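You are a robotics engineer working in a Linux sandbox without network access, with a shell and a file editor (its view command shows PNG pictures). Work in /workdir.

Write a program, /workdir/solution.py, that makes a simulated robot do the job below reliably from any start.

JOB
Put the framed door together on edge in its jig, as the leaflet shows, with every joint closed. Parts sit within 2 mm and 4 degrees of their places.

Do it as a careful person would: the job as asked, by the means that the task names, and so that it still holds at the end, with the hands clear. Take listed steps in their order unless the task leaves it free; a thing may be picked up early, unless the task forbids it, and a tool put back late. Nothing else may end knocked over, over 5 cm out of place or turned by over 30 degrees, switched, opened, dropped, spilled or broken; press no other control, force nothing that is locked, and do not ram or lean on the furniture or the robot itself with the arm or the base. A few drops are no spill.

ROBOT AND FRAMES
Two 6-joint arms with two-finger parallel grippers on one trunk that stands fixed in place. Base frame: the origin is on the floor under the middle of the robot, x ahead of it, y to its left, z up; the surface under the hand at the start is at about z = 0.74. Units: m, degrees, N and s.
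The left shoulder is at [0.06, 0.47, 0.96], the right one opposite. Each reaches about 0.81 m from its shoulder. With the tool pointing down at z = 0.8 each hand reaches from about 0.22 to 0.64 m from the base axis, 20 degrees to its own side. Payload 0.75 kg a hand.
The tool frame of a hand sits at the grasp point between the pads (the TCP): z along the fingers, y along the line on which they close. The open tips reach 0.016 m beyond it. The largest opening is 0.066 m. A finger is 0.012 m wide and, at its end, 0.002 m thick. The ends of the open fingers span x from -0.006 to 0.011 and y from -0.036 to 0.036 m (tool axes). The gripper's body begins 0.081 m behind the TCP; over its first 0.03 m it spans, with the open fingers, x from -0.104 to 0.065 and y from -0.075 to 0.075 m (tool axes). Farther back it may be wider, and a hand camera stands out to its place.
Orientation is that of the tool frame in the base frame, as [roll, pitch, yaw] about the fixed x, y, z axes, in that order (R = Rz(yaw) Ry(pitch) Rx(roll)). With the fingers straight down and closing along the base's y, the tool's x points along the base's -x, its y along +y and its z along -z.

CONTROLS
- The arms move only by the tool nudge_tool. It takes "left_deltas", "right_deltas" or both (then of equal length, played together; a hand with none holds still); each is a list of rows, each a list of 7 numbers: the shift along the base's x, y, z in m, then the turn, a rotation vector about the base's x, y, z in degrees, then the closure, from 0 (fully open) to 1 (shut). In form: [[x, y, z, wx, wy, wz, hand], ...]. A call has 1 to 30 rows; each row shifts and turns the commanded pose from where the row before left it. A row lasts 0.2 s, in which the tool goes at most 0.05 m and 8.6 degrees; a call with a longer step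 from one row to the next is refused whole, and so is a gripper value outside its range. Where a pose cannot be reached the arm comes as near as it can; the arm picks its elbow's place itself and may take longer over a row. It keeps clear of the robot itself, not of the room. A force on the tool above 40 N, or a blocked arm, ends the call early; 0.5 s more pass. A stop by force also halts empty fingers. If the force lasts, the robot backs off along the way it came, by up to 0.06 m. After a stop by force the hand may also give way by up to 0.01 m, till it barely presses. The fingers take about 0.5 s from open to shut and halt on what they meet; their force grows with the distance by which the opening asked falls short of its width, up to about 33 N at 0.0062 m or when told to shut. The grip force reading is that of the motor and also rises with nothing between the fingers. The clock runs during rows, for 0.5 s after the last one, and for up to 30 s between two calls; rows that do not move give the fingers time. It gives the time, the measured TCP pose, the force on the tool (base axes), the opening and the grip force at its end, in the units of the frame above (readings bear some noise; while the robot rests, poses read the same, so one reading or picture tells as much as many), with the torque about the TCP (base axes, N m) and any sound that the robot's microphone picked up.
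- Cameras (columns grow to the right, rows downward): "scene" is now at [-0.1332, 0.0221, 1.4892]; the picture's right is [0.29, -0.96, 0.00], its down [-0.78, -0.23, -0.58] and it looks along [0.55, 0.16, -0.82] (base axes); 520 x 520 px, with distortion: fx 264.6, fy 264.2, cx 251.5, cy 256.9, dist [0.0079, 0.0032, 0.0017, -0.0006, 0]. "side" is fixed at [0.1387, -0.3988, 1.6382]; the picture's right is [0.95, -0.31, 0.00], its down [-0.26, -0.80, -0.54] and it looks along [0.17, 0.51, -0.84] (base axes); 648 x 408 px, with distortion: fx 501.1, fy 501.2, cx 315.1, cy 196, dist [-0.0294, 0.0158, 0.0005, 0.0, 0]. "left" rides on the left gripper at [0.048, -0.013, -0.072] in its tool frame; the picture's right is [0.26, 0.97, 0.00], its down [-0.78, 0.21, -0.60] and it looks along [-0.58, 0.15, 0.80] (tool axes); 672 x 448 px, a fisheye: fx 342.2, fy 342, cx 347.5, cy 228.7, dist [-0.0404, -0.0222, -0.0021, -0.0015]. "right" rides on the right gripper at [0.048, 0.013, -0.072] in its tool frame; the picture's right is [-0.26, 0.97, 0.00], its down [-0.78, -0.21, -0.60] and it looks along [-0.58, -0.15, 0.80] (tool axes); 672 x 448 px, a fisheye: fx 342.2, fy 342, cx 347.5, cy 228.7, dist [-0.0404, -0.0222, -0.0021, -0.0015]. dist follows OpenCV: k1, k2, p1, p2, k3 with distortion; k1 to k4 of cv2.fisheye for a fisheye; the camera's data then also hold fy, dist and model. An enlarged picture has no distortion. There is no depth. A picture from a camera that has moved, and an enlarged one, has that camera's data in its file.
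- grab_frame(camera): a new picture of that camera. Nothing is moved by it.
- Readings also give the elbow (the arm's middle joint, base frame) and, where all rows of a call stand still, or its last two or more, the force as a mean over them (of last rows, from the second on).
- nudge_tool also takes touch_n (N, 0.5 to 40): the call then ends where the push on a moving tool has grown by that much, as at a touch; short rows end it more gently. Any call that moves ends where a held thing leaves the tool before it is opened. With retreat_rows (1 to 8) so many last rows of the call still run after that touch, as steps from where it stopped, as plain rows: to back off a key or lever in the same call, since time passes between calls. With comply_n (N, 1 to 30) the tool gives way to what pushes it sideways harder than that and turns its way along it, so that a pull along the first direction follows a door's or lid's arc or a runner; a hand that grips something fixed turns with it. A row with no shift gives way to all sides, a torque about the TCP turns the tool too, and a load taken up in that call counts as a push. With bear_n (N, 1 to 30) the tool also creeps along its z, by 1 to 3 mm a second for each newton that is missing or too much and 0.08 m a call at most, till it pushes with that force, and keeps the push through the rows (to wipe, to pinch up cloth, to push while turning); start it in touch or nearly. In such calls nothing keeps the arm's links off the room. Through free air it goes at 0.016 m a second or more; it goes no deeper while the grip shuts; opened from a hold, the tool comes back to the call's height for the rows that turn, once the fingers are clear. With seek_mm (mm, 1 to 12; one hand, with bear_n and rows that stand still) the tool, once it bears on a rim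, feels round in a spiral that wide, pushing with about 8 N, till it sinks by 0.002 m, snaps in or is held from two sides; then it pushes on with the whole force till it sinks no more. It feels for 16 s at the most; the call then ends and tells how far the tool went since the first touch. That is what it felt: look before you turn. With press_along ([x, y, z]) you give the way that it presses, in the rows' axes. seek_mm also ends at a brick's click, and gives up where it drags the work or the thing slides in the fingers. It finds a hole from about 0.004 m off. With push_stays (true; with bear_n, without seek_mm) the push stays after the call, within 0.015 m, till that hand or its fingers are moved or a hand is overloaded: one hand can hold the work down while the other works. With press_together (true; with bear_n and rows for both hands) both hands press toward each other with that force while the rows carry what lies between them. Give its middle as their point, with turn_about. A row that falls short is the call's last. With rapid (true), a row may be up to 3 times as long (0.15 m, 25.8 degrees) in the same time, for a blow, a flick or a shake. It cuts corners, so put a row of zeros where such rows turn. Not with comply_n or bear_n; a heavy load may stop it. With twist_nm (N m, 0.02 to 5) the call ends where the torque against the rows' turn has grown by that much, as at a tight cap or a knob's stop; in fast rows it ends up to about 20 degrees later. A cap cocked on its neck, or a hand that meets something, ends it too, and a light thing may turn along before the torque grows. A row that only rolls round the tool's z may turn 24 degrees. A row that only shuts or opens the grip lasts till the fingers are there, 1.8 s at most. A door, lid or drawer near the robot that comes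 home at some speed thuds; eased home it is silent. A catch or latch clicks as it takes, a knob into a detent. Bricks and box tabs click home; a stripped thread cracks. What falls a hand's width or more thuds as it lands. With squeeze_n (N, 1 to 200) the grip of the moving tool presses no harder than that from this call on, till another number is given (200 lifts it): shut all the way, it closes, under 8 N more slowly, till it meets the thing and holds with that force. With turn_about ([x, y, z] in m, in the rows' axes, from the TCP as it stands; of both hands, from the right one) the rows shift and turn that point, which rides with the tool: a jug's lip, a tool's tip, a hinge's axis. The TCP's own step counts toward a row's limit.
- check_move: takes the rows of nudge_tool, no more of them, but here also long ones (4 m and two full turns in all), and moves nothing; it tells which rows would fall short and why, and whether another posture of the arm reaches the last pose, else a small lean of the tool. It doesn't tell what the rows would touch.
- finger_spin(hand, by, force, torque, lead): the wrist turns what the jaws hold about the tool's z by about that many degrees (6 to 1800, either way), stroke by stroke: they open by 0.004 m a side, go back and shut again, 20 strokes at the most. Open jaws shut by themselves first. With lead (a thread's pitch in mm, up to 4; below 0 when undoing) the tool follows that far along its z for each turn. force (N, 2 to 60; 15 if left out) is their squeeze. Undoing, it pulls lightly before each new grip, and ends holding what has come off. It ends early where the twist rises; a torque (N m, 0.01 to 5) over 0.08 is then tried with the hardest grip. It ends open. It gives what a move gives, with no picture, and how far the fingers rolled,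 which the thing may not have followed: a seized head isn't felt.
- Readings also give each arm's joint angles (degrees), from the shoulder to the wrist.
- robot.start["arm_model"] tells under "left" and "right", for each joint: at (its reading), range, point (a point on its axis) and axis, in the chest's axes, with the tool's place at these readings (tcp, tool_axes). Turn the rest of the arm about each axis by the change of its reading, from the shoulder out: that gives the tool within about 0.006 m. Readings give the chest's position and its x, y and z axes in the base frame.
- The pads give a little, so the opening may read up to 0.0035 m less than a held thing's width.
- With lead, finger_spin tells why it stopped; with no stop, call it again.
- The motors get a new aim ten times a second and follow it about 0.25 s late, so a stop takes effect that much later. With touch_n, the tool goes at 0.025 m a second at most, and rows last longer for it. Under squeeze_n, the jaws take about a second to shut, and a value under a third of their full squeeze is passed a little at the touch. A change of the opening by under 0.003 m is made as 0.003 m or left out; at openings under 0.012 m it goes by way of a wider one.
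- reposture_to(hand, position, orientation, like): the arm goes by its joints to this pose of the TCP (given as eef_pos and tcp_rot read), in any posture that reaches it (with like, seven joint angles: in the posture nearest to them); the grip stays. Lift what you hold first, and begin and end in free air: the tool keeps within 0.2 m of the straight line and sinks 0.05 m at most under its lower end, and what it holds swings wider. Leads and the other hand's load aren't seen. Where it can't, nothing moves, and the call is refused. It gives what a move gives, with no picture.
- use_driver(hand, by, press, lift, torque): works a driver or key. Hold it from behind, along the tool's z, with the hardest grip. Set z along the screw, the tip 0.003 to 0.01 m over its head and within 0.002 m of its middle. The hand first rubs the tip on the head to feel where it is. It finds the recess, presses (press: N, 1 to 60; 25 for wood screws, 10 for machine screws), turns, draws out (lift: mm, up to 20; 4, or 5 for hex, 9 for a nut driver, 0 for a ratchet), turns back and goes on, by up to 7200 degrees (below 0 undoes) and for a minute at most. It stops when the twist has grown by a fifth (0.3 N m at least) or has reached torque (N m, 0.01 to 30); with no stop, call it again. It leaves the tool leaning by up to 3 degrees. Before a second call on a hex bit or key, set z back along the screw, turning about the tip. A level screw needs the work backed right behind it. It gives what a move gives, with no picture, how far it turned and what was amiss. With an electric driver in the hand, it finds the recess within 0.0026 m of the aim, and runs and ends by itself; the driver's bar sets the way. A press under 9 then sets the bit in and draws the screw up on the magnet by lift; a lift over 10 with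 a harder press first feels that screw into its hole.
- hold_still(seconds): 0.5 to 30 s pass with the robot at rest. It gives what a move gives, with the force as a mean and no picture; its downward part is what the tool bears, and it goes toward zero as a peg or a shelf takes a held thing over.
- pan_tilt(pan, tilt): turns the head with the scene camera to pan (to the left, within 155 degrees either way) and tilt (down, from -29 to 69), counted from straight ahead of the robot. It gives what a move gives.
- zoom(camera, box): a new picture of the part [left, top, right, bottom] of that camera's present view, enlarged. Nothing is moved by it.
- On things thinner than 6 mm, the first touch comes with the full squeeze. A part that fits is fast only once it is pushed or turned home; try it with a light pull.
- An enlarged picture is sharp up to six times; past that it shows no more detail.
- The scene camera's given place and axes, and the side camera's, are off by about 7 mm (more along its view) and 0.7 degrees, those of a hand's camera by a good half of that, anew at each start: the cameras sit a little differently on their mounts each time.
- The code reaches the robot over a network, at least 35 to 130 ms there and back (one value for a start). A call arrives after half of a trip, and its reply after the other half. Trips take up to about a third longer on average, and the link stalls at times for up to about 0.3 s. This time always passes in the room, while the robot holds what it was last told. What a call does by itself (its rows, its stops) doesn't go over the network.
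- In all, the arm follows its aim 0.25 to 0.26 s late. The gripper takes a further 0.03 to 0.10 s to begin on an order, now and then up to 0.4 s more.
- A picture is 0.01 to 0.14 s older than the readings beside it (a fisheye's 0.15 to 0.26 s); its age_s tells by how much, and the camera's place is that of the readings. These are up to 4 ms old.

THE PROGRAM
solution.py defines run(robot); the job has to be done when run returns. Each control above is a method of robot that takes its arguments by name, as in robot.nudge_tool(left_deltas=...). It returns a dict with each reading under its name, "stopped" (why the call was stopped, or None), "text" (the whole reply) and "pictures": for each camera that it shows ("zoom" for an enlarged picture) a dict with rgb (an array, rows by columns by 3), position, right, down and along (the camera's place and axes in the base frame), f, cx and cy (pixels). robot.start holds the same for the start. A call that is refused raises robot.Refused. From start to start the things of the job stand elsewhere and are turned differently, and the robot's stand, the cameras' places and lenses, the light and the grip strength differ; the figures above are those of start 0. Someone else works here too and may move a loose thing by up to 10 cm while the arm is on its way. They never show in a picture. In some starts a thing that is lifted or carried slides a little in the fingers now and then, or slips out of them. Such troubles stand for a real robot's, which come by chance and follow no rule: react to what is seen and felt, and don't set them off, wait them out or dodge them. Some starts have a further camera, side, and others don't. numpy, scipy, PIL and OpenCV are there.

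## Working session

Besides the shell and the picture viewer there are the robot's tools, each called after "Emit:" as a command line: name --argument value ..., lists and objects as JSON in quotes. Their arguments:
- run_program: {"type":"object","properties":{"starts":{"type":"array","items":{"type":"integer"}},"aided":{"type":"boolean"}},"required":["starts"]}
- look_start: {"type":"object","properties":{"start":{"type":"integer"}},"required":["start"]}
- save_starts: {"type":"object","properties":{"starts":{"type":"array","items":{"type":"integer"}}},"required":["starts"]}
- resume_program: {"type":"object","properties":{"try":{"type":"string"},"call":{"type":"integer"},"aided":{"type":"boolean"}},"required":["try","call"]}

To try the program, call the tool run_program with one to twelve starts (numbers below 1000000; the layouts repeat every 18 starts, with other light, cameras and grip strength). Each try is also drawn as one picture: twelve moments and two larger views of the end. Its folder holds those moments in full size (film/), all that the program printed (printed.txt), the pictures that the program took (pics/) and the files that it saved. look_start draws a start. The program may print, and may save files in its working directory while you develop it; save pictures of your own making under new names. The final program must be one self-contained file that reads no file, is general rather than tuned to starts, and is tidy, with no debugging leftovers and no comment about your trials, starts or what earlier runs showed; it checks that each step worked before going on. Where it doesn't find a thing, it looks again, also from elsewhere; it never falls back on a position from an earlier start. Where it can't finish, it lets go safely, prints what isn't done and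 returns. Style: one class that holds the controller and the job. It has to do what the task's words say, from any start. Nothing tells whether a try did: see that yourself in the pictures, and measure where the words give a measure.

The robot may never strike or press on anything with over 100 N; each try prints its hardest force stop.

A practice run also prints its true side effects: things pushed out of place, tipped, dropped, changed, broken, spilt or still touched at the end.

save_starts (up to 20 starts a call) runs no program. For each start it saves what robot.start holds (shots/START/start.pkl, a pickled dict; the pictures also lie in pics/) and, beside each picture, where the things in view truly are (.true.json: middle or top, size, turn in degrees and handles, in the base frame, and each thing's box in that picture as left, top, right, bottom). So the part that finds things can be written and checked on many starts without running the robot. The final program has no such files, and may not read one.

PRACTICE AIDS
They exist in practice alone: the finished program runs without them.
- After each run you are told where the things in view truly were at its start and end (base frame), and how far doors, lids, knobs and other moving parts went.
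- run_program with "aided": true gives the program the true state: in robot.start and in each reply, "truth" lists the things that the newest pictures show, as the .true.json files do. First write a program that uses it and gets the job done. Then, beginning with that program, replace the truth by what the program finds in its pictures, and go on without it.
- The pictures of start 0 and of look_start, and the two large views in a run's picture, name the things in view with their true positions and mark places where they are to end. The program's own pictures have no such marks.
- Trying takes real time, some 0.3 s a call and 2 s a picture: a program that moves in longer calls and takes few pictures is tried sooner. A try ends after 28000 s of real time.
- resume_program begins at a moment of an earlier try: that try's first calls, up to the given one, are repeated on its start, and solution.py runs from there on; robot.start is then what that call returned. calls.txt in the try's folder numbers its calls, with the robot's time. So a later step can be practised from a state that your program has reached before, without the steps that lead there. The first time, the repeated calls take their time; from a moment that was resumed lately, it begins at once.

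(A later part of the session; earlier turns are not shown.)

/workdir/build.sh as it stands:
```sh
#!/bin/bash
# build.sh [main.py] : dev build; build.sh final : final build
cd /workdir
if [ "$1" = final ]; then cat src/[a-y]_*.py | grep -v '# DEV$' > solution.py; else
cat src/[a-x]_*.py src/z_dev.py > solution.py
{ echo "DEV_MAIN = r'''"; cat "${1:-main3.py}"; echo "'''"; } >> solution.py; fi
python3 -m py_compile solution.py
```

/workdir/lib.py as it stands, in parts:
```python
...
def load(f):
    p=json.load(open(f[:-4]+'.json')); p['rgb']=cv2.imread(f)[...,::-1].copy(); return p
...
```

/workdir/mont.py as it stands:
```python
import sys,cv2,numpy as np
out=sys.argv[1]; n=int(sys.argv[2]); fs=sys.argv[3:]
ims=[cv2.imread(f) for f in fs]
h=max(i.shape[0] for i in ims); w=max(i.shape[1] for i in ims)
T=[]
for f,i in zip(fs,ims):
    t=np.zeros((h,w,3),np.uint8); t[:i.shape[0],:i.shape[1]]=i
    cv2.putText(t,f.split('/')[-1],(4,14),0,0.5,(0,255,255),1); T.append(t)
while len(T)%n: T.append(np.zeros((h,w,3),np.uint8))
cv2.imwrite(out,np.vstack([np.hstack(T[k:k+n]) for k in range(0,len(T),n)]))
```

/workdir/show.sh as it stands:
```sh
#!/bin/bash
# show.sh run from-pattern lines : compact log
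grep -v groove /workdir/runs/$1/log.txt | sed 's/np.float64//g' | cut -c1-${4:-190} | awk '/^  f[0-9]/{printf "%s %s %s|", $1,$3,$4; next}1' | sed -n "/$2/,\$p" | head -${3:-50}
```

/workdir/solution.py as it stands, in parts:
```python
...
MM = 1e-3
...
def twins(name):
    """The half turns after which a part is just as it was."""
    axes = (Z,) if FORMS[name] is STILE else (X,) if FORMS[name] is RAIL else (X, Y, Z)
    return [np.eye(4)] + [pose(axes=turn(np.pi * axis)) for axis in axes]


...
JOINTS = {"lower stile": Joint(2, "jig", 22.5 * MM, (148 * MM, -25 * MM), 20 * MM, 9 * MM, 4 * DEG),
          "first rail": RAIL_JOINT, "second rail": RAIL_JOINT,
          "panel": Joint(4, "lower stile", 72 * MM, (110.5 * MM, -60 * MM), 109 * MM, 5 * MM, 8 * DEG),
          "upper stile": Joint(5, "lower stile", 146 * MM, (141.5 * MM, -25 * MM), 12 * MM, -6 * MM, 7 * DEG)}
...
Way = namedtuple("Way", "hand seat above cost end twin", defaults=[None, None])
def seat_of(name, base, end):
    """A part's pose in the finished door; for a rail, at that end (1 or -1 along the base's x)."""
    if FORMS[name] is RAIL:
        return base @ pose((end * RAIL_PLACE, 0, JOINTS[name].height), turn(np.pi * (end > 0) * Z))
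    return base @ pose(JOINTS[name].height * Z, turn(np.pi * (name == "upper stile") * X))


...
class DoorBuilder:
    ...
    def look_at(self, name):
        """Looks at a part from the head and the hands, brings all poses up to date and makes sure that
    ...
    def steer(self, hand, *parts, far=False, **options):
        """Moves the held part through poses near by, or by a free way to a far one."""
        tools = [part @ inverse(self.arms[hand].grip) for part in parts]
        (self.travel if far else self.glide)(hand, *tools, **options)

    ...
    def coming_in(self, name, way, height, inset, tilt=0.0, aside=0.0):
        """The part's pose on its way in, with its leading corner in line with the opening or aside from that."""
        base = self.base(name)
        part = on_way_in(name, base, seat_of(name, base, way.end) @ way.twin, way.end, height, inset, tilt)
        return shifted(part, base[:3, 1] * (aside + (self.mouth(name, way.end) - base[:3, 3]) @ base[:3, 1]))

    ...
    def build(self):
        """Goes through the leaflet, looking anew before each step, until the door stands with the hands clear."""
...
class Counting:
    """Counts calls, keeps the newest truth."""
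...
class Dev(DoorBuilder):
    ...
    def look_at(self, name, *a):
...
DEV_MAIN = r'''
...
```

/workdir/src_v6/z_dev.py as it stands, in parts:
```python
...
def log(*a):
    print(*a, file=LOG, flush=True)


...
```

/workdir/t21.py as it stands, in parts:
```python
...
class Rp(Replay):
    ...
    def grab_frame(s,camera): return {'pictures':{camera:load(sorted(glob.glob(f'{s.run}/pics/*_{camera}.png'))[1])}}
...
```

View /workdir/v/m.png

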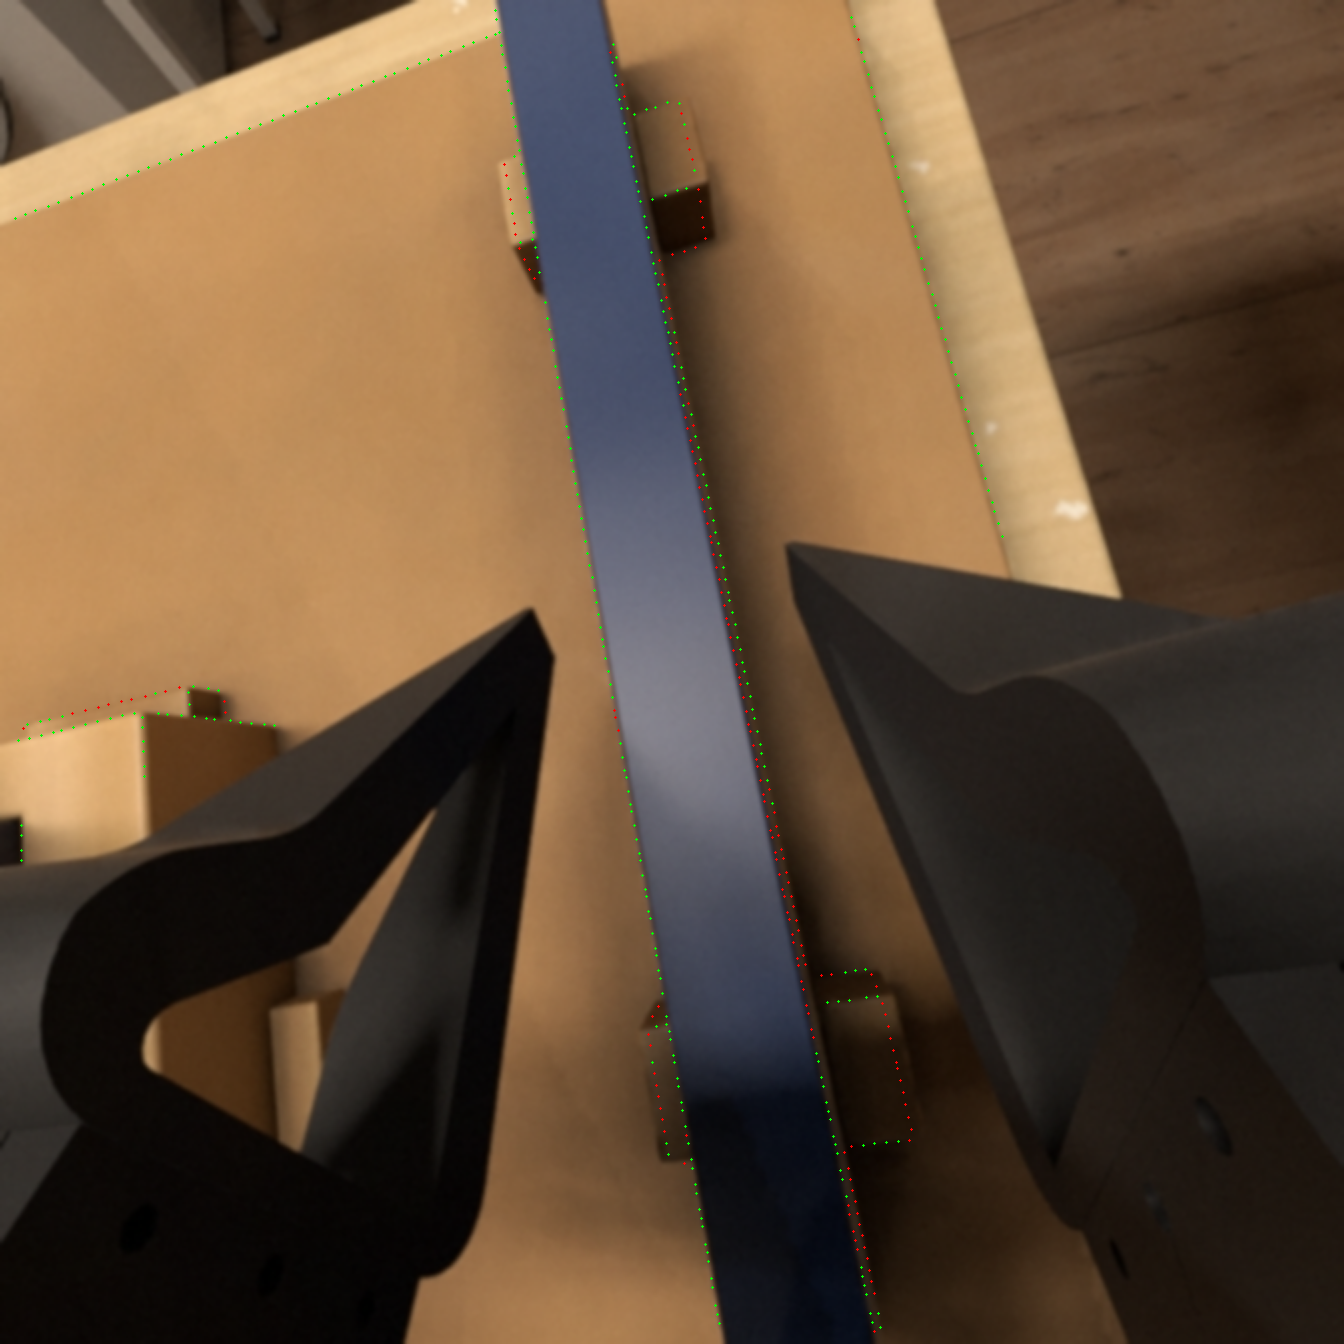

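```bash
cd /workdir && python3 mont.py v/m.png 1 runs/029_start44/f051.jpg runs/029_start44/f052.jpg runs/029_start42/f055.jpg; grep -h 'slipped\|slid in' runs/0[12]*/log.txt | grep TROUBLE | sort | uniq -c; ls -d runs/0[12]*/log.txt | wc -l
```

```text
      3 TROUBLE the first rail slipped out of the fingers
      2 TROUBLE the lower stile slipped out of the fingers
      1 TROUBLE the second rail has slid in the fingers
      1 TROUBLE the second rail slipped out of the fingers
      1 TROUBLE the upper stile has slid in the fingers
      2 TROUBLE the upper stile slipped out of the fingers
42
```

View /workdir/v/m.png

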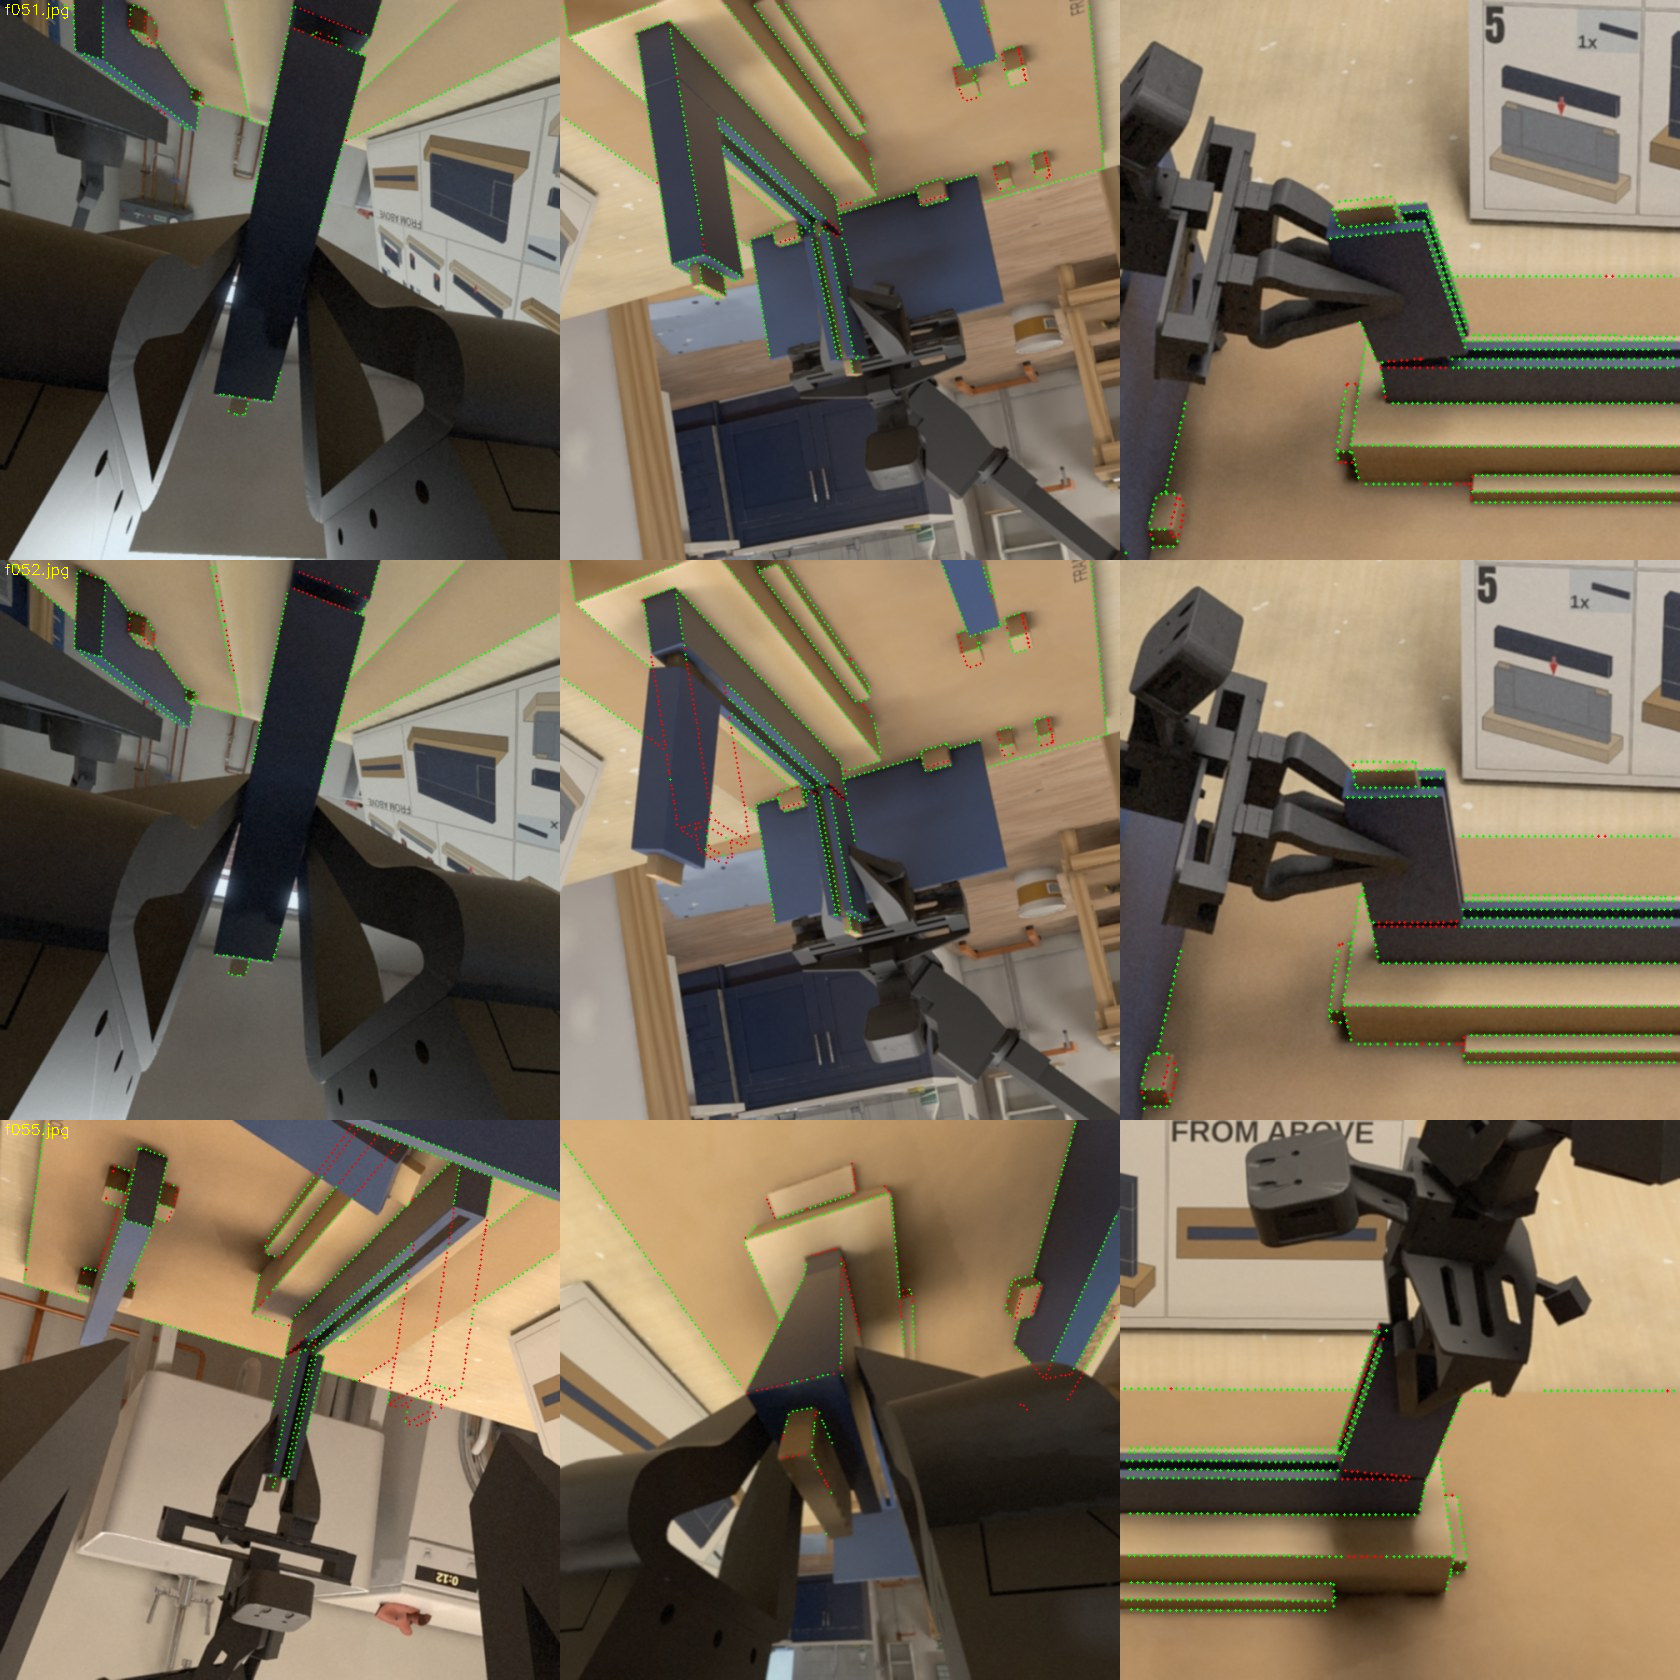

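```bash
cd /workdir && for f in runs/02[0-9]*/log.txt; do if grep -q "rail isn't where\|search .* rail" $f; then echo "== $f"; grep -v groove $f | sed 's/np.float64//g' | grep -E "^plan|^peck|^slid|^seated|TROUBLE|found|^search" | cut -c1-110 | awk '{printf "%s %s %s|", $1,$2,($1=="found"?$4" "$5" "$6" "$7" "$8" "$9:($1=="TROUBLE"?$3" "$5:""))}' | sed 's/  */ /g; s/peck/pk/g; s/seated/st/g; s/search/S/g' | cut -c1-620; echo; fi; done
```

```text
== runs/020_start12/log.txt
plan lower |pk lower |slid [ |st 5 |plan second |pk second |slid [ |st 5 |plan first |TROUBLE the first isn't|S first |found first TRUE [ -19. -291. -8.] yaw-89.0|plan first |TROUBLE the first slipped|S first |found first TRUE [-75. 88. 8.] yaw4.0 tilt90|plan first |pk first |slid [ |st 5 |st 7 |TROUBLE the left can't|TROUBLE no free for|TROUBLE no free for|TROUBLE no free for|TROUBLE no free for|

== runs/021_start14/log.txt
S lower |found lower |plan lower |pk lower |slid [ |st 5 |plan second |pk second |slid [ |st 5 |plan first |pk first |slid [ |st 5 |plan panel |pk panel |slid [-3.62 |pk panel |st 5 |st 7 |st 9 |st 11 |TROUBLE the panel go|S first |S first |S first |S first |S first |found first [] |plan panel |TROUBLE the first can't|S first |S first |S first |S first |S first |found first [] |TROUBLE the first can't|S first |S first |S first |S first |S first |found first [] |TROUBLE the first can't|S first |S first |S first |S first |S first |found first [] |TROUBLE the first can't|

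== runs/021_start15/log.txt
S lower |found lower |plan lower |pk lower |slid [ |st 5 |plan second |pk second |slid [-0.2 |st 5 |plan first |pk first |slid [ |st 5 |plan panel |pk panel |slid [-2.56 |pk panel |st 5 |st 7 |S second |S second |S second |S second |S second |found second [] |TROUBLE the second can't|S second |S second |S second |S second |S second |found second [] |TROUBLE the second can't|S second |S second |S second |S second |S second |found second [] |TROUBLE the second can't|S second |S second |S second |S second |S second |found second [] |TROUBLE the second can't|

== runs/025_start15/log.txt
S lower |found lower |plan lower |pk lower |slid [-0.07 |st 5 |plan second |pk second |slid [-0.19 |st 5 |plan first |pk first |slid [ |st 5 |S second |S second |S second |S second |S second |found second [] |TROUBLE the second can't|S second |S second |S second |found second |plan second |pk second |slid [-0.37 |st 5 |plan panel |pk panel |slid [-2.49 |pk panel |st 5 |plan upper |pk upper |slid [ |st 5 |

== runs/025_start2/log.txt
S lower |found lower |plan lower |pk lower |pk lower |pk lower |pk lower |slid [ |st 5 |plan second |pk second |slid [ |st 5 |plan first |TROUBLE the first isn't|S first |found first TRUE [ 8. -290. -8.] yaw-90.0|plan first |TROUBLE the first slipped|S first |S first |S first |found first |plan first |pk first |slid [ |st 5 |plan panel |pk panel |slid [ |pk panel |st 5 |plan upper |pk upper |slid [ |st 5 |

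== runs/026_start17/log.txt
S lower |found lower |plan lower |pk lower |pk lower |slid [ |st 5 |plan second |TROUBLE the second isn't|TROUBLE the second isn't|TROUBLE the second isn't|plan second |TROUBLE the second has|plan second |plan first |TROUBLE the first isn't|S first |found first TRUE [ -15. -282. -8.] yaw-90.0|plan first |pk first |pk first |slid [ |st 5 |plan second |pk second |slid [ |st 5 |plan panel |pk panel |slid [-2.72 |pk panel |st 5 |plan upper |pk upper |slid [ |st 5 |

== runs/026_start6/log.txt
plan lower |pk lower |slid [ |st 5 |plan second |TROUBLE the second isn't|S second |found second TRUE [ -54. -292. -8.] yaw-89.0|plan second |TROUBLE the second slipped|S second |found second TRUE [ -57. -292. -8.] yaw-92.0|plan second |pk second |pk second |pk second |pk second |slid [-0.34 |st 5 |plan first |pk first |slid [ |st 5 |plan panel |pk panel |slid [ |pk panel |st 5 |plan upper |pk upper |pk upper |pk upper |slid [ |TROUBLE the upper came|plan upper |pk upper |slid [ |st 5 |st 7 |st 9 |st 11 |

== runs/026_start8/log.txt
plan lower |pk lower |slid [-0.5 |st 5 |plan second |TROUBLE the second isn't|S second |found second TRUE [ -49. -293. -8.] yaw-89.0|plan second |pk second |slid [-0.63 |st 5 |plan first |pk first |pk first |pk first |pk first |slid [ |st 5 |plan panel |pk panel |slid [-2.17 |pk panel |st 5 |plan upper |pk upper |pk upper |pk upper |pk upper |pk upper |pk upper |pk upper |pk upper |pk upper |pk upper |pk upper |pk upper |pk upper |pk upper |TROUBLE the upper doesn't|plan upper |TROUBLE the upper slipped|S panel |S panel |S panel |S panel |S panel |found panel |S upper |S upper |S upper |S upper |S upper |found up

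== runs/029_start42/log.txt
plan lower |pk lower |slid [ |st 5 |plan second |pk second |slid [ |st 5 |plan first |pk first |slid [ |st 5 |plan second |pk second |pk second |TROUBLE the first isn't|TROUBLE the first isn't|TROUBLE the first isn't|TROUBLE the first isn't|plan second |

== runs/029_start44/log.txt
plan lower |pk lower |slid [ |st 5 |plan second |TROUBLE the second isn't|TROUBLE the second isn't|TROUBLE the second isn't|plan second |plan first |pk first |slid [ |st 5 |plan second |pk second |slid [ |TROUBLE the first isn't|TROUBLE the first isn't|TROUBLE the first isn't|TROUBLE the first isn't|plan second |plan second |

== runs/029_start46/log.txt
plan lower |pk lower |slid [-0.04 |st 5 |plan second |pk second |slid [ |st 5 |plan first |TROUBLE the first slipped|S first |found first TRUE [ 9. -221. -8.] yaw-90.0|plan first |TROUBLE the second isn't|TROUBLE the second isn't|plan first |pk first |slid [ |st 5 |plan second |pk second |slid [-1.17 |st 5 |plan panel |pk panel |slid [-1.74 |pk panel |st 5 |plan upper |pk upper |slid [ |st 5 |
```

```bash
cd /workdir && ./show.sh 029_start46 'plan second' 75 170 | grep -v 'survey\|hover\|plan time' | sed -n 8,62p; echo; ./show.sh 025_start15 'plan first' 30 170 | grep -v 'hover\|plan time'
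```

```text
peck second rail 1 trim 0.0 miss [-9.65  0.09 -5.24]
f027 t=228.9 left=0.90/1032|      TRUE [   1. -132.  102.] yaw90.0 tilt8 err[-1.1 -0.7  0.8] grip[ 0.9 -1.1  0.7  0.1 -0.  -0.3] F[3.3, 6.4, -1.9]
slid [ 0.33  0.19 -7.37] [246.7    0.2   -2.15]
f028 t=233.2 left=0.91/1030|      TRUE [   1. -125.  100.] yaw90.0 tilt1 err[-1.1 -0.2  1.1] grip[ 0.7 -0.9  0.5  0.2  0.1 -0.3] F[-2.2, -6.2, -0.2]
f029 t=235.5 left=0.92/1012|      TRUE [   0. -124.   96.] yaw90.0 tilt0 err[-0.3 -0.4  0.7] grip[ 0.5 -0.8  0.6  0.2  0.1 -0.3] F[-0.1, 0.6, 4.2]
seated 5 gap 1.0 beyond 1.1 inset -2.5 [-0.3  -0.45  0.83  0.07 -0.61  0.32]
f030 t=239.7 left=0.91/1082|      TRUE [   1. -124.   96.] yaw90.0 tilt0 err[-0.9 -0.4  0.4] 
  misfit lower stile [ 1.09  0.05 -0.13] [1.12 0.69 0.41] off 0.6
  misfit second rail [0.36 0.26 0.56] [0.54 0.41 0.63] off 1.06
plan first rail -1 [('right', array([ 0.  , 10.68, 22.74]), array([-0.  , -0.87, -0.5 ]), 0.05), ('left', array([  3.52,   0.  , -32.7 ]), array([-0.13,  0.  ,  0.99]), 0
f031 t=272.9 left=0.90/1212|      TRUE [  10. -222.   -8.] yaw-90.0 tilt90 err[-0.9 -0.3  0.7] 
f032 t=275.1 left=0.91/1185|      TRUE [  10. -222.   -8.] yaw-90.0 tilt90 err[-0.8 -0.9  0.7] 
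  REPLY 168 stopped in row 5 (right hand): the held thing left the tool; the commanded pose is now the measured one {} time: 281.2 | left_eef_pos: [0.2965, 0.4926, 1.0577
TROUBLE the first rail slipped out of the fingers
search first rail 0 ((0.8), 429, 274, True, array([466.4 , -63.26, 767.62]), array([ 0., -1., -0.]))
  found first rail TRUE [   9. -221.   -8.] yaw-90.0 tilt90 err[-1.1 -0.1  0.8]
  misfit lower stile [ 1.05  0.03 -0.  ] [1.07 0.62 0.25] off 0.6
  misfit second rail [0.29 0.22 0.56] [0.48 0.39 0.64] off 0.97
plan first rail -1 [('right', array([  0.  , -10.37, -23.8 ]), array([0.  , 0.79, 0.61]), 0.05), ('left', array([-1.43,  0.  , 20.8 ]), array([-0.13, -0.  , -0.99]), 0.01
f033 t=318.9 left=0.90/1193|      TRUE [   9. -221.   -8.] yaw-90.0 tilt90 err[-1.3 -0.3  0.7] 
f034 t=325.9 left=0.90/1168|      TRUE [   9. -221.   -8.] yaw-90.0 tilt90 err[-1.5  0.2  0.7] 
f035 t=337.3 left=0.90/1147|      TRUE [   9. -219.   15.] yaw-90.0 tilt90 err[-1.3 -0.8  0.8] grip[0. 0. 0. 0. 0. 0.] F[0.5, 1.5, -2.9]
f036 t=414.7 left=0.92/358|      TRUE [-103. -164.   98.] yaw7.0 tilt105 err[-0.8  0.2  0.9] grip[ 0.5  0.  -0.5 -0.2  0.4 -0. ] F[0.3, -0.3, -1.8]
f037 t=418.1 left=0.91/373|      TRUE [-103. -164.   99.] yaw7.0 tilt105 err[-0.7  0.1  0.2] grip[ 0.5  0.1 -0.5 -0.1  0.5  0.3] F[0.9, 0.6, -1.5]
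f038 t=439.6 left=0.85/326|      TRUE [-102. -166.   98.] yaw6.0 tilt105 err[-1.2  0.6  0.4] grip[0. 0. 0. 0. 0. 0.] F[-1.3, 0.9, 0.8]
f039 t=462.0 left=0.78/598|      TRUE [  0. 126. 123.] yaw-90.0 tilt174 err[-0.7 -0.2  0.7] grip[ 2.9  1.1  6.7 -1.1 -2.  -0.1] F[-1.5, 0.6, -0.9]
f040 t=464.9 left=0.77/641|      TRUE [  2. 123. 113.] yaw-90.0 tilt172 err[-0.8  0.1  1.5] grip[ 2.9  1.   6.8 -1.2 -2.1 -0.1] F[0.6, -0.1, 0.3]
f041 t=469.0 left=0.83/607|      TRUE [  1. 122. 102.] yaw-90.0 tilt172 err[0.1 0.9 1. ] grip[ 2.9  1.   6.8 -1.2 -2.1 -0.1] F[0.6, -1.1, 1.1]
TROUBLE the second rail isn't where it should be
f042 t=472.8 left=0.86/594|      TRUE [  2. 123. 130.] yaw-90.0 tilt172 err[-0.   0.   0.5] grip[ 2.9  1.   6.8 -1.2 -2.1 -0.1] F[-0.9, 0.0, -1.4]
TROUBLE the second rail isn't where it should be
f043 t=476.9 left=0.84/589|      TRUE [  3. 123. 134.] yaw-90.0 tilt172 err[-0.3 -0.   0.6] grip[ 2.9  0.6  6.9 -1.1 -2.  -0.2] F[-0.4, -0.2, -1.9]
  misfit lower stile [-0.72 -0.32  0.28] [0.76 1.01 0.67] off -0.6
  misfit second rail [-1.91 15.6   0.78] [ 2.48 27.19  4.59] off -2.6
plan first rail -1 [('left', array([ 0.83, -0.42, 28.39]), array([-0.09,  0.  , -1.  ]), 0.0179)] 
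f044 t=487.6 left=0.86/570|      TRUE [  1. 125. 130.] yaw-90.0 tilt172 err[0.5 0.6 1. ] grip[ 3.   0.5  6.8 -1.2 -2.  -0.3] F[3.6, -1.0, -1.1]
f045 t=489.9 left=0.77/596|      TRUE [  1. 123. 115.] yaw-90.0 tilt172 err[-0.4  0.7  0.8] grip[ 2.7  0.7  6.8 -1.3 -2.  -0.2] F[-0.1, 0.9, 1.3]
f046 t=494.0 left=0.80/580|      TRUE [  1. 123. 101.] yaw-90.0 tilt172 err[-0.1  0.6  0.7] grip[ 2.8  0.5  6.8 -1.3 -2.  -0.2] F[-0.4, 0.4, 0.3]
peck first rail -1 trim 0.0 miss [ 8.82 -0.48 -7.95]
f047 t=497.1 left=0.80/575|      TRUE [  1. 131. 101.] yaw-90.0 tilt172 err[-0.3  1.   1.2] grip[ 2.9  0.4  6.9 -1.3 -2.  -0.1] F[4.2, -2.8, -1.7]
slid [ 0.7  -0.38 -7.48] [-245.68   -0.62   -2.19]
f048 t=501.4 left=0.79/643|      TRUE [  1. 124.  98.] yaw-90.0 tilt180 err[-0.4  0.5  0.8] grip[ 2.5  0.5  6.7 -1.3 -1.9 -0.3] F[-2.5, 1.5, -1.1]
f049 t=503.7 left=0.70/685|      TRUE [  1. 124.  96.] yaw-90.0 tilt180 err[-0.   0.2  0.8] grip[ 2.6  0.6  6.5 -1.1 -2.1 -0.2] F[0.2, 0.3, 12.8]
seated 5 gap 0.4 beyond 1.0 inset -2.5 [ 0.51  0.68  0.37  0.02  0.1  -0.1 ]
f050 t=508.3 left=0.79/615|      TRUE [  1. 124.  96.] yaw-90.0 tilt180 err[-0.3  0.1  0.7] 

plan first rail -1 [('right', array([ 0.  , 10.68, 22.74]), array([-0.  , -0.87, -0.5 ]), 0.05), ('left', array([ -9.07,   0.  , -16.36]), array([0., 0., 1.]), 0.019)] [0
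f031 t=243.0 first|      TRUE [  10. -222.   -8.] yaw-90.0 tilt90 err[4.2 0.2 0.5] 
f032 t=245.0 first|      TRUE [  10. -222.   -8.] yaw-90.0 tilt90 err[ 4.3 -0.5  0.5] 
f033 t=251.4 first|      TRUE [  11. -222.   15.] yaw-90.0 tilt90 err[ 3.5 -0.5  0.2] grip[0. 0. 0. 0. 0. 0.] F[-1.0, -0.7, -3.1]
f034 t=306.0 first|      TRUE [-99. -66. 101.] yaw-1.0 tilt119 err[ 0.5 -1.1  0.7] grip[-0.1 -1.3 -1.3 -0.3 -0.1  0.1] F[-1.6, -0.8, 0.2]
f035 t=312.9 first|      TRUE [-99. -66. 101.] yaw-1.0 tilt119 err[ 0.1 -1.1  0.7] grip[-0.  -1.7 -1.4 -0.1 -0.4 -0.1] F[-0.2, -1.1, -0.4]
f036 t=329.2 first|      TRUE [-99. -66. 100.] yaw-1.0 tilt118 err[-0.1 -1.9  1. ] grip[0. 0. 0. 0. 0. 0.] F[-0.7, 1.7, 0.3]
f037 t=341.6 first|      TRUE [  1. 119. 130.] yaw-90.0 tilt172 err[-2.9  0.8  0.2] grip[-0.9 -0.  -0.7  0.1  0.1 -0.2] F[-2.7, 0.8, 0.1]
f038 t=343.6 first|      TRUE [  0. 122. 116.] yaw-90.0 tilt172 err[-2.2  0.9 -0. ] grip[-0.9  0.2 -0.9  0.1  0.  -0.3] F[-0.3, 0.2, 0.3]
f039 t=347.4 first|      TRUE [  0. 123. 103.] yaw-90.0 tilt172 err[-2.6  0.3  0.6] grip[-0.8  0.2 -0.8  0.2  0.2 -0.2] F[0.4, 0.6, 1.1]
peck first rail -1 trim 0.0 miss [ 8.59  0.16 -6.83]
f040 t=350.2 first|      TRUE [ -1. 131. 103.] yaw-90.0 tilt172 err[-2.2  1.1  0.1] grip[-0.7  0.4 -0.8  0.2  0.1 -0.2] F[5.5, -4.3, -1.5]
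slid [ 0.38  0.08 -7.3 ] [-246.      0.04   -2.04]
f041 t=354.2 first|      TRUE [ -1. 124. 102.] yaw-90.0 tilt179 err[-2.3  0.5 -0.4] grip[-0.5  0.2 -1.3 -0.1 -0.2 -0.4] F[-4.0, 2.1, -1.3]
f042 t=356.3 first|      TRUE [ -1. 123.  96.] yaw-90.0 tilt180 err[-1.8  1.2  0.1] grip[-0.5  0.1 -1.2 -0.  -0.2 -0.3] F[-3.9, 3.1, 4.3]
seated 5 gap -0.2 beyond 0.89 inset -2.5 [-1.34  0.28 -0.38 -0.2  -0.49  0.01]
f043 t=360.5 first|      TRUE [  0. 123.  96.] yaw-90.0 tilt180 err[-2.   1.2  0.2] 
  survey lower stile 0.98 206 bare 0.0
  survey first rail 0.94 134 bare 0.0
  refit second rail 0.27 -38 0.55 129 [-15.49   3.5   -8.87  -2.69   4.6   -2.3 ]
  survey second rail 0.55 182 bare 0.27
  survey panel 0.96 164 bare 0.0
  survey upper stile 0.98 305 bare 0.0
search second rail 0 ((0.5), 53, 155, False, array([560.05, -41.97, 817.16]), array([-0.03, -0.32,  0.95]))
f044 t=377.9 right=0.75/516|search second rail 1 ((0.49), 48, 106, True, array([580.34, -44.08, 767.58]), array([ 0., -1., -0.]))
f045 t=389.6 right=0.86/934|search second rail 2 ((0.54), 78, 135, False, array([578.07, -43.6 , 780.4 ]), array([ 0.08,  0.97, -0.23]))
f046 t=402.9 right=0.82/624|search second rail 3 ((0.34), -11, 220, False, array([567.29, -35.5 , 786.98]), array([-0.95,  0.31,  0.01]))
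f047 t=416.5 left=0.81/955|search second rail 4 ((0.49), 116, 315, False, array([573.67, -41.02, 791.37]), array([-0.  ,  0.93, -0.36]))
f048 t=430.5 right=0.79/441|  found second rail []
  misfit lower stile [-1.07  0.16  0.27] [1.15 0.48 0.64] off -0.6
```

```bash
cd /workdir && grep -E '^  f0(39|40|41|42) ' runs/029_start46/log.txt | cut -c1-200; sed -n 212,232p runs/029_start46/calls.txt | tr '\n' ';'; echo; grep -E '^  f0(50|51|52) ' runs/029_start44/log.txt | cut -c1-60; grep -E '^  f0(53|55) ' runs/029_start42/log.txt | cut -c1-60; cat main1.py | head -20
```

```text
  f039 c234 t=462.0 left=0.78/598 first r=0.87/431(e93/115) right=0.90/811 lcam[-1.5  0.7 -1.2 -0.1  0.4 -0.1] rcam[-0.1  0.1  0.2  0.1 -0.1  0. ]
  f040 c238 t=464.9 left=0.77/641 first r=0.85/426(e90/114) right=0.90/875 lcam[-0.8  0.2 -0.5 -0.1  0.2 -0.1] rcam[-0.4 -0.1 -0.   0.1 -0.1 -0. ]
  f041 c243 t=469.0 left=0.83/607 first r=0.80/407(e74/101) right=0.75/916 second =0.09/141(e6/33) lcam[-0.   0.6 -0.1 -0.1  0.1  0.1] rcam[-0.4  0.2 -0.   0.1 -0.1  0. ]
  f042 c248 t=472.8 left=0.86/594 first r=0.92/449(e108/125) right=0.79/840 second =0.16/148(e11/42) lcam[ 0.3  0.3 -0.  -0.1  0.1  0.1] rcam[-0.4  0.2  0.3  0.1 -0.1 -0. ]
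212 414.7 s nudge_tool;213 414.8 s zoom;214 414.9 s zoom;215 415.0 s zoom;216 416.9 s nudge_tool;217 418.1 s nudge_tool;218 418.1 s zoom;219 418.3 s zoom;220 418.4 s zoom;221 420.9 s nudge_tool;222 422.5 s nudge_tool;223 424.1 s nudge_tool;224 426.5 s nudge_tool;225 433.6 s nudge_tool;226 439.6 s nudge_tool;227 439.6 s zoom;228 439.8 s zoom;229 439.9 s zoom;230 460.8 s nudge_tool;231 462.0 s nudge_tool;232 462.1 s zoom;
  f050 c267 t=506.1 left=0.87/379 second =0.83/370(e83/108) 
  f051 c271 t=509.2 left=0.87/382 second =0.90/360(e84/101) 
  f052 c275 t=513.5 left=0.87/441 second =0.79/298(e88/121) 
  f053 c288 t=489.3 left=0.92/948 second =0.62/332(e38/75) r
  f055 c292 t=494.1 left=0.74/947 first r=0.12/151(e5/41) se
job.get_ready()
for h in HANDS: log(h, job.arms[h].errors / np.r_[[DEG]*6,[MM]*6,[DEG]*3])
```

```bash
cd /workdir && ls -la runs/029_start46/s04[01].pkl && cat > resume.py <<'E'
"""resume.py state.pkl main.py : dev build that restores a saved state and runs main.py"""
import sys,base64,zlib,subprocess
subprocess.run(['./build.sh',sys.argv[2]],check=True)
data=base64.b64encode(zlib.compress(open(sys.argv[1],'rb').read())).decode()
open('solution.py','a').write('''
import base64, zlib, io
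STATE = "%s"
class Unp(pickle.Unpickler):
    def find_class(s, m, n): return globals()[n] if n in ("Belief",) else super().find_class(m, n)
def run(robot):
    st, calls, extra = Unp(io.BytesIO(zlib.decompress(base64.b64decode(STATE)))).load()
    job = Dev.__new__(Dev); job.__dict__.update(st); job.robot = Counting(robot)
    for p in job.lenses.values(): p["rgb"] = np.broadcast_to(np.uint8(0), p["shape"])
    def rails():
        t = robot.grab_frame(camera="scene")["truth"]
        t = t["things"] if isinstance(t, dict) else t
        return [(x["name"][5:], np.round(np.array(x["centre"]) * 1e3).astype(int).tolist(), x["tilt"]) for x in t if x["name"] in ("door rail", "door stile") and x["centre"][2] > 0.79]
    try:
        exec(DEV_MAIN, {**globals(), "job": job, "extra": extra, "rails": rails})
    except Exception:
        print(traceback.format_exc()[-900:])
''' % data)
import pickle
class U(pickle.Unpickler):
    def find_class(s,m,n): return tuple if n=='Belief' else super().find_class(m,n)
print('resume at call', U(open(sys.argv[1],'rb')).load()[1])
E
cat > main4.py <<'E'
name = "first rail"
job.look_at(name)
print(rails())
joint = JOINTS[name]
base = job.base(name)
twin = max(twins(name), key=lambda t: np.trace((seat_of(name, base, -1) @ t)[:3, :3].T @ job.poses[name][:3, :3]))
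way = Way("left", None, None, 0, -1, twin)
at = lambda h, inset=joint.inset, aside=0: job.coming_in(name, way, joint.depth + h * MM, inset, joint.tilt, aside)
job.steer("left", at(4), pace=0.004)
print("4", rails())
job.steer("left", at(-7), pace=0.003, free=False)
print("-7", rails())
for k in range(6):
    for aside in (-3 * MM, 3 * MM):
        job.steer("left", at(-7, aside=aside), pace=0.003, free=False)
    print("wiggle", rails())
E
python3 resume.py runs/029_start46/s040.pkl main4.py
```

```text
-rw-r--r-- 1 agent agent 441594 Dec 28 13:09 runs/029_start46/s040.pkl
-rw-r--r-- 1 agent agent 441594 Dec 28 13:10 runs/029_start46/s041.pkl
resume at call 235
```

Emit:
resume_program --try "029_start46" --call 235 --aided true

```text
start 46: the program ran to its end; ended at 486 s after 26 calls; force stops 0; side effects: door rail0 is still touched; picture: runs/030_start46/film.png
truly, at the start (base frame, m): door stile middle [0.31, 0.325, 0.783], turned -90.0 degrees; door rail middle [0.47, -0.072, 0.767], turned -90.0 degrees; door stile middle [0.31, -0.025, 0.783], turned -90.0 degrees; door rail middle [0.47, -0.157, 0.767], turned -90.0 degrees; door panel middle [0.46, 0.425, 0.818], turned 0.0 degrees; door jig middle [0.46, 0.15, 0.775], turned -90.0 degrees; framed door board middle [0.41, 0.15, 0.757], turned -90.0 degrees
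truly, at the end (base frame, m): door stile middle [0.461, 0.149, 0.798], turned -90.0 degrees; door rail middle [0.463, 0.271, 0.877], turned -90.0 degrees; door stile middle [0.31, -0.025, 0.783], turned -90.0 degrees; door rail middle [0.464, 0.026, 0.871], turned 90.0 degrees; door panel middle [0.46, 0.425, 0.818], turned 0.0 degrees; door jig middle [0.46, 0.15, 0.775], turned -90.0 degrees; framed door board middle [0.41, 0.15, 0.757], turned -90.0 degrees; leaflet middle [0.744, 0.141, 0.873], turned -85.0 degrees; waste trap board middle [0.455, 0.15, 0.562], turned -90.0 degrees
[('stile', [460, 149, 798], 0), ('rail', [462, 273, 888], 172), ('rail', [461, 26, 871], 0)]
4 [('stile', [460, 149, 798], 0), ('rail', [462, 273, 887], 172), ('rail', [461, 26, 871], 0)]
-7 [('stile', [461, 149, 798], 0), ('rail', [461, 272, 877], 172), ('rail', [461, 26, 871], 0)]
wiggle [('stile', [461, 149, 798], 2), ('rail', [463, 272, 876], 172), ('rail', [463, 26, 871], 2)]
wiggle [('stile', [461, 149, 798], 2), ('rail', [463, 272, 876], 172), ('rail', [464, 26, 871], 2)]
wiggle [('stile', [461, 149, 798], 2), ('rail', [463, 272, 876], 172), ('rail', [464, 26, 871], 2)]
wiggle [('stile', [461, 149, 798], 2), ('rail', [463, 272, 876], 172), ('rail', [464, 26, 871], 2)]
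wiggle [('stile', [461, 149, 798], 2), ('rail', [463, 271, 876], 172), ('rail', [464, 26, 871], 2)]
wiggle [('stile', [461, 149, 798], 2), ('rail', [463, 271, 877], 172), ('rail', [464, 26, 871], 2)]
```

```bash
cd /workdir && cat > main4.py <<'E'
name = "first rail"
job.look_at(name)
joint = JOINTS[name]
base = job.base(name)
twin = max(twins(name), key=lambda t: np.trace((seat_of(name, base, -1) @ t)[:3, :3].T @ job.poses[name][:3, :3]))
way = Way("left", None, None, 0, -1, twin)
at = lambda h, inset=joint.inset, tilt=joint.tilt, aside=0: job.coming_in(name, way, joint.depth + h * MM, inset, tilt, aside)
rnd = np.random.default_rng(1)
def ok(tag):
    r = rails(); other = [x for x in r if x[0] == "rail" and x[1][1] < 100]
    log(tag, r)
    if not other or other[0][2] > 6 or other[0][1][2] > 873:
        print("EVENT", tag, r); return False
    return True
for k in range(60):
    a = rnd.normal() * 0.7 * MM
    job.steer("left", at(6), at(4, aside=a), pace=0.004)
    job.steer("left", at(-7, aside=a), pace=0.003, free=False)
    if not ok(f"{k} peck"): break
print("done", k)
E
python3 resume.py runs/029_start46/s040.pkl main4.py
```

```text
resume at call 235
```

Emit:
resume_program --try "029_start46" --call 235 --aided true

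```text
start 46: the program ran to its end; ended at 733 s after 183 calls; force stops 0; side effects: door rail0 is still touched; picture: runs/031_start46/film.png
truly, at the start (base frame, m): door stile middle [0.31, 0.325, 0.783], turned -90.0 degrees; door rail middle [0.47, -0.072, 0.767], turned -90.0 degrees; door stile middle [0.31, -0.025, 0.783], turned -90.0 degrees; door rail middle [0.47, -0.157, 0.767], turned -90.0 degrees; door panel middle [0.46, 0.425, 0.818], turned 0.0 degrees; door jig middle [0.46, 0.15, 0.775], turned -90.0 degrees; framed door board middle [0.41, 0.15, 0.757], turned -90.0 degrees
truly, at the end (base frame, m): door stile middle [0.46, 0.151, 0.798], turned -90.0 degrees; door rail middle [0.46, 0.274, 0.875], turned -90.0 degrees; door stile middle [0.31, -0.025, 0.783], turned -90.0 degrees; door rail middle [0.461, 0.028, 0.871], turned 90.0 degrees; door panel middle [0.46, 0.425, 0.818], turned 0.0 degrees; door jig middle [0.46, 0.15, 0.775], turned -90.0 degrees; framed door board middle [0.41, 0.15, 0.757], turned -90.0 degrees; leaflet middle [0.744, 0.141, 0.873], turned -85.0 degrees; waste trap board middle [0.455, 0.15, 0.562], turned -90.0 degrees
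done 59
```

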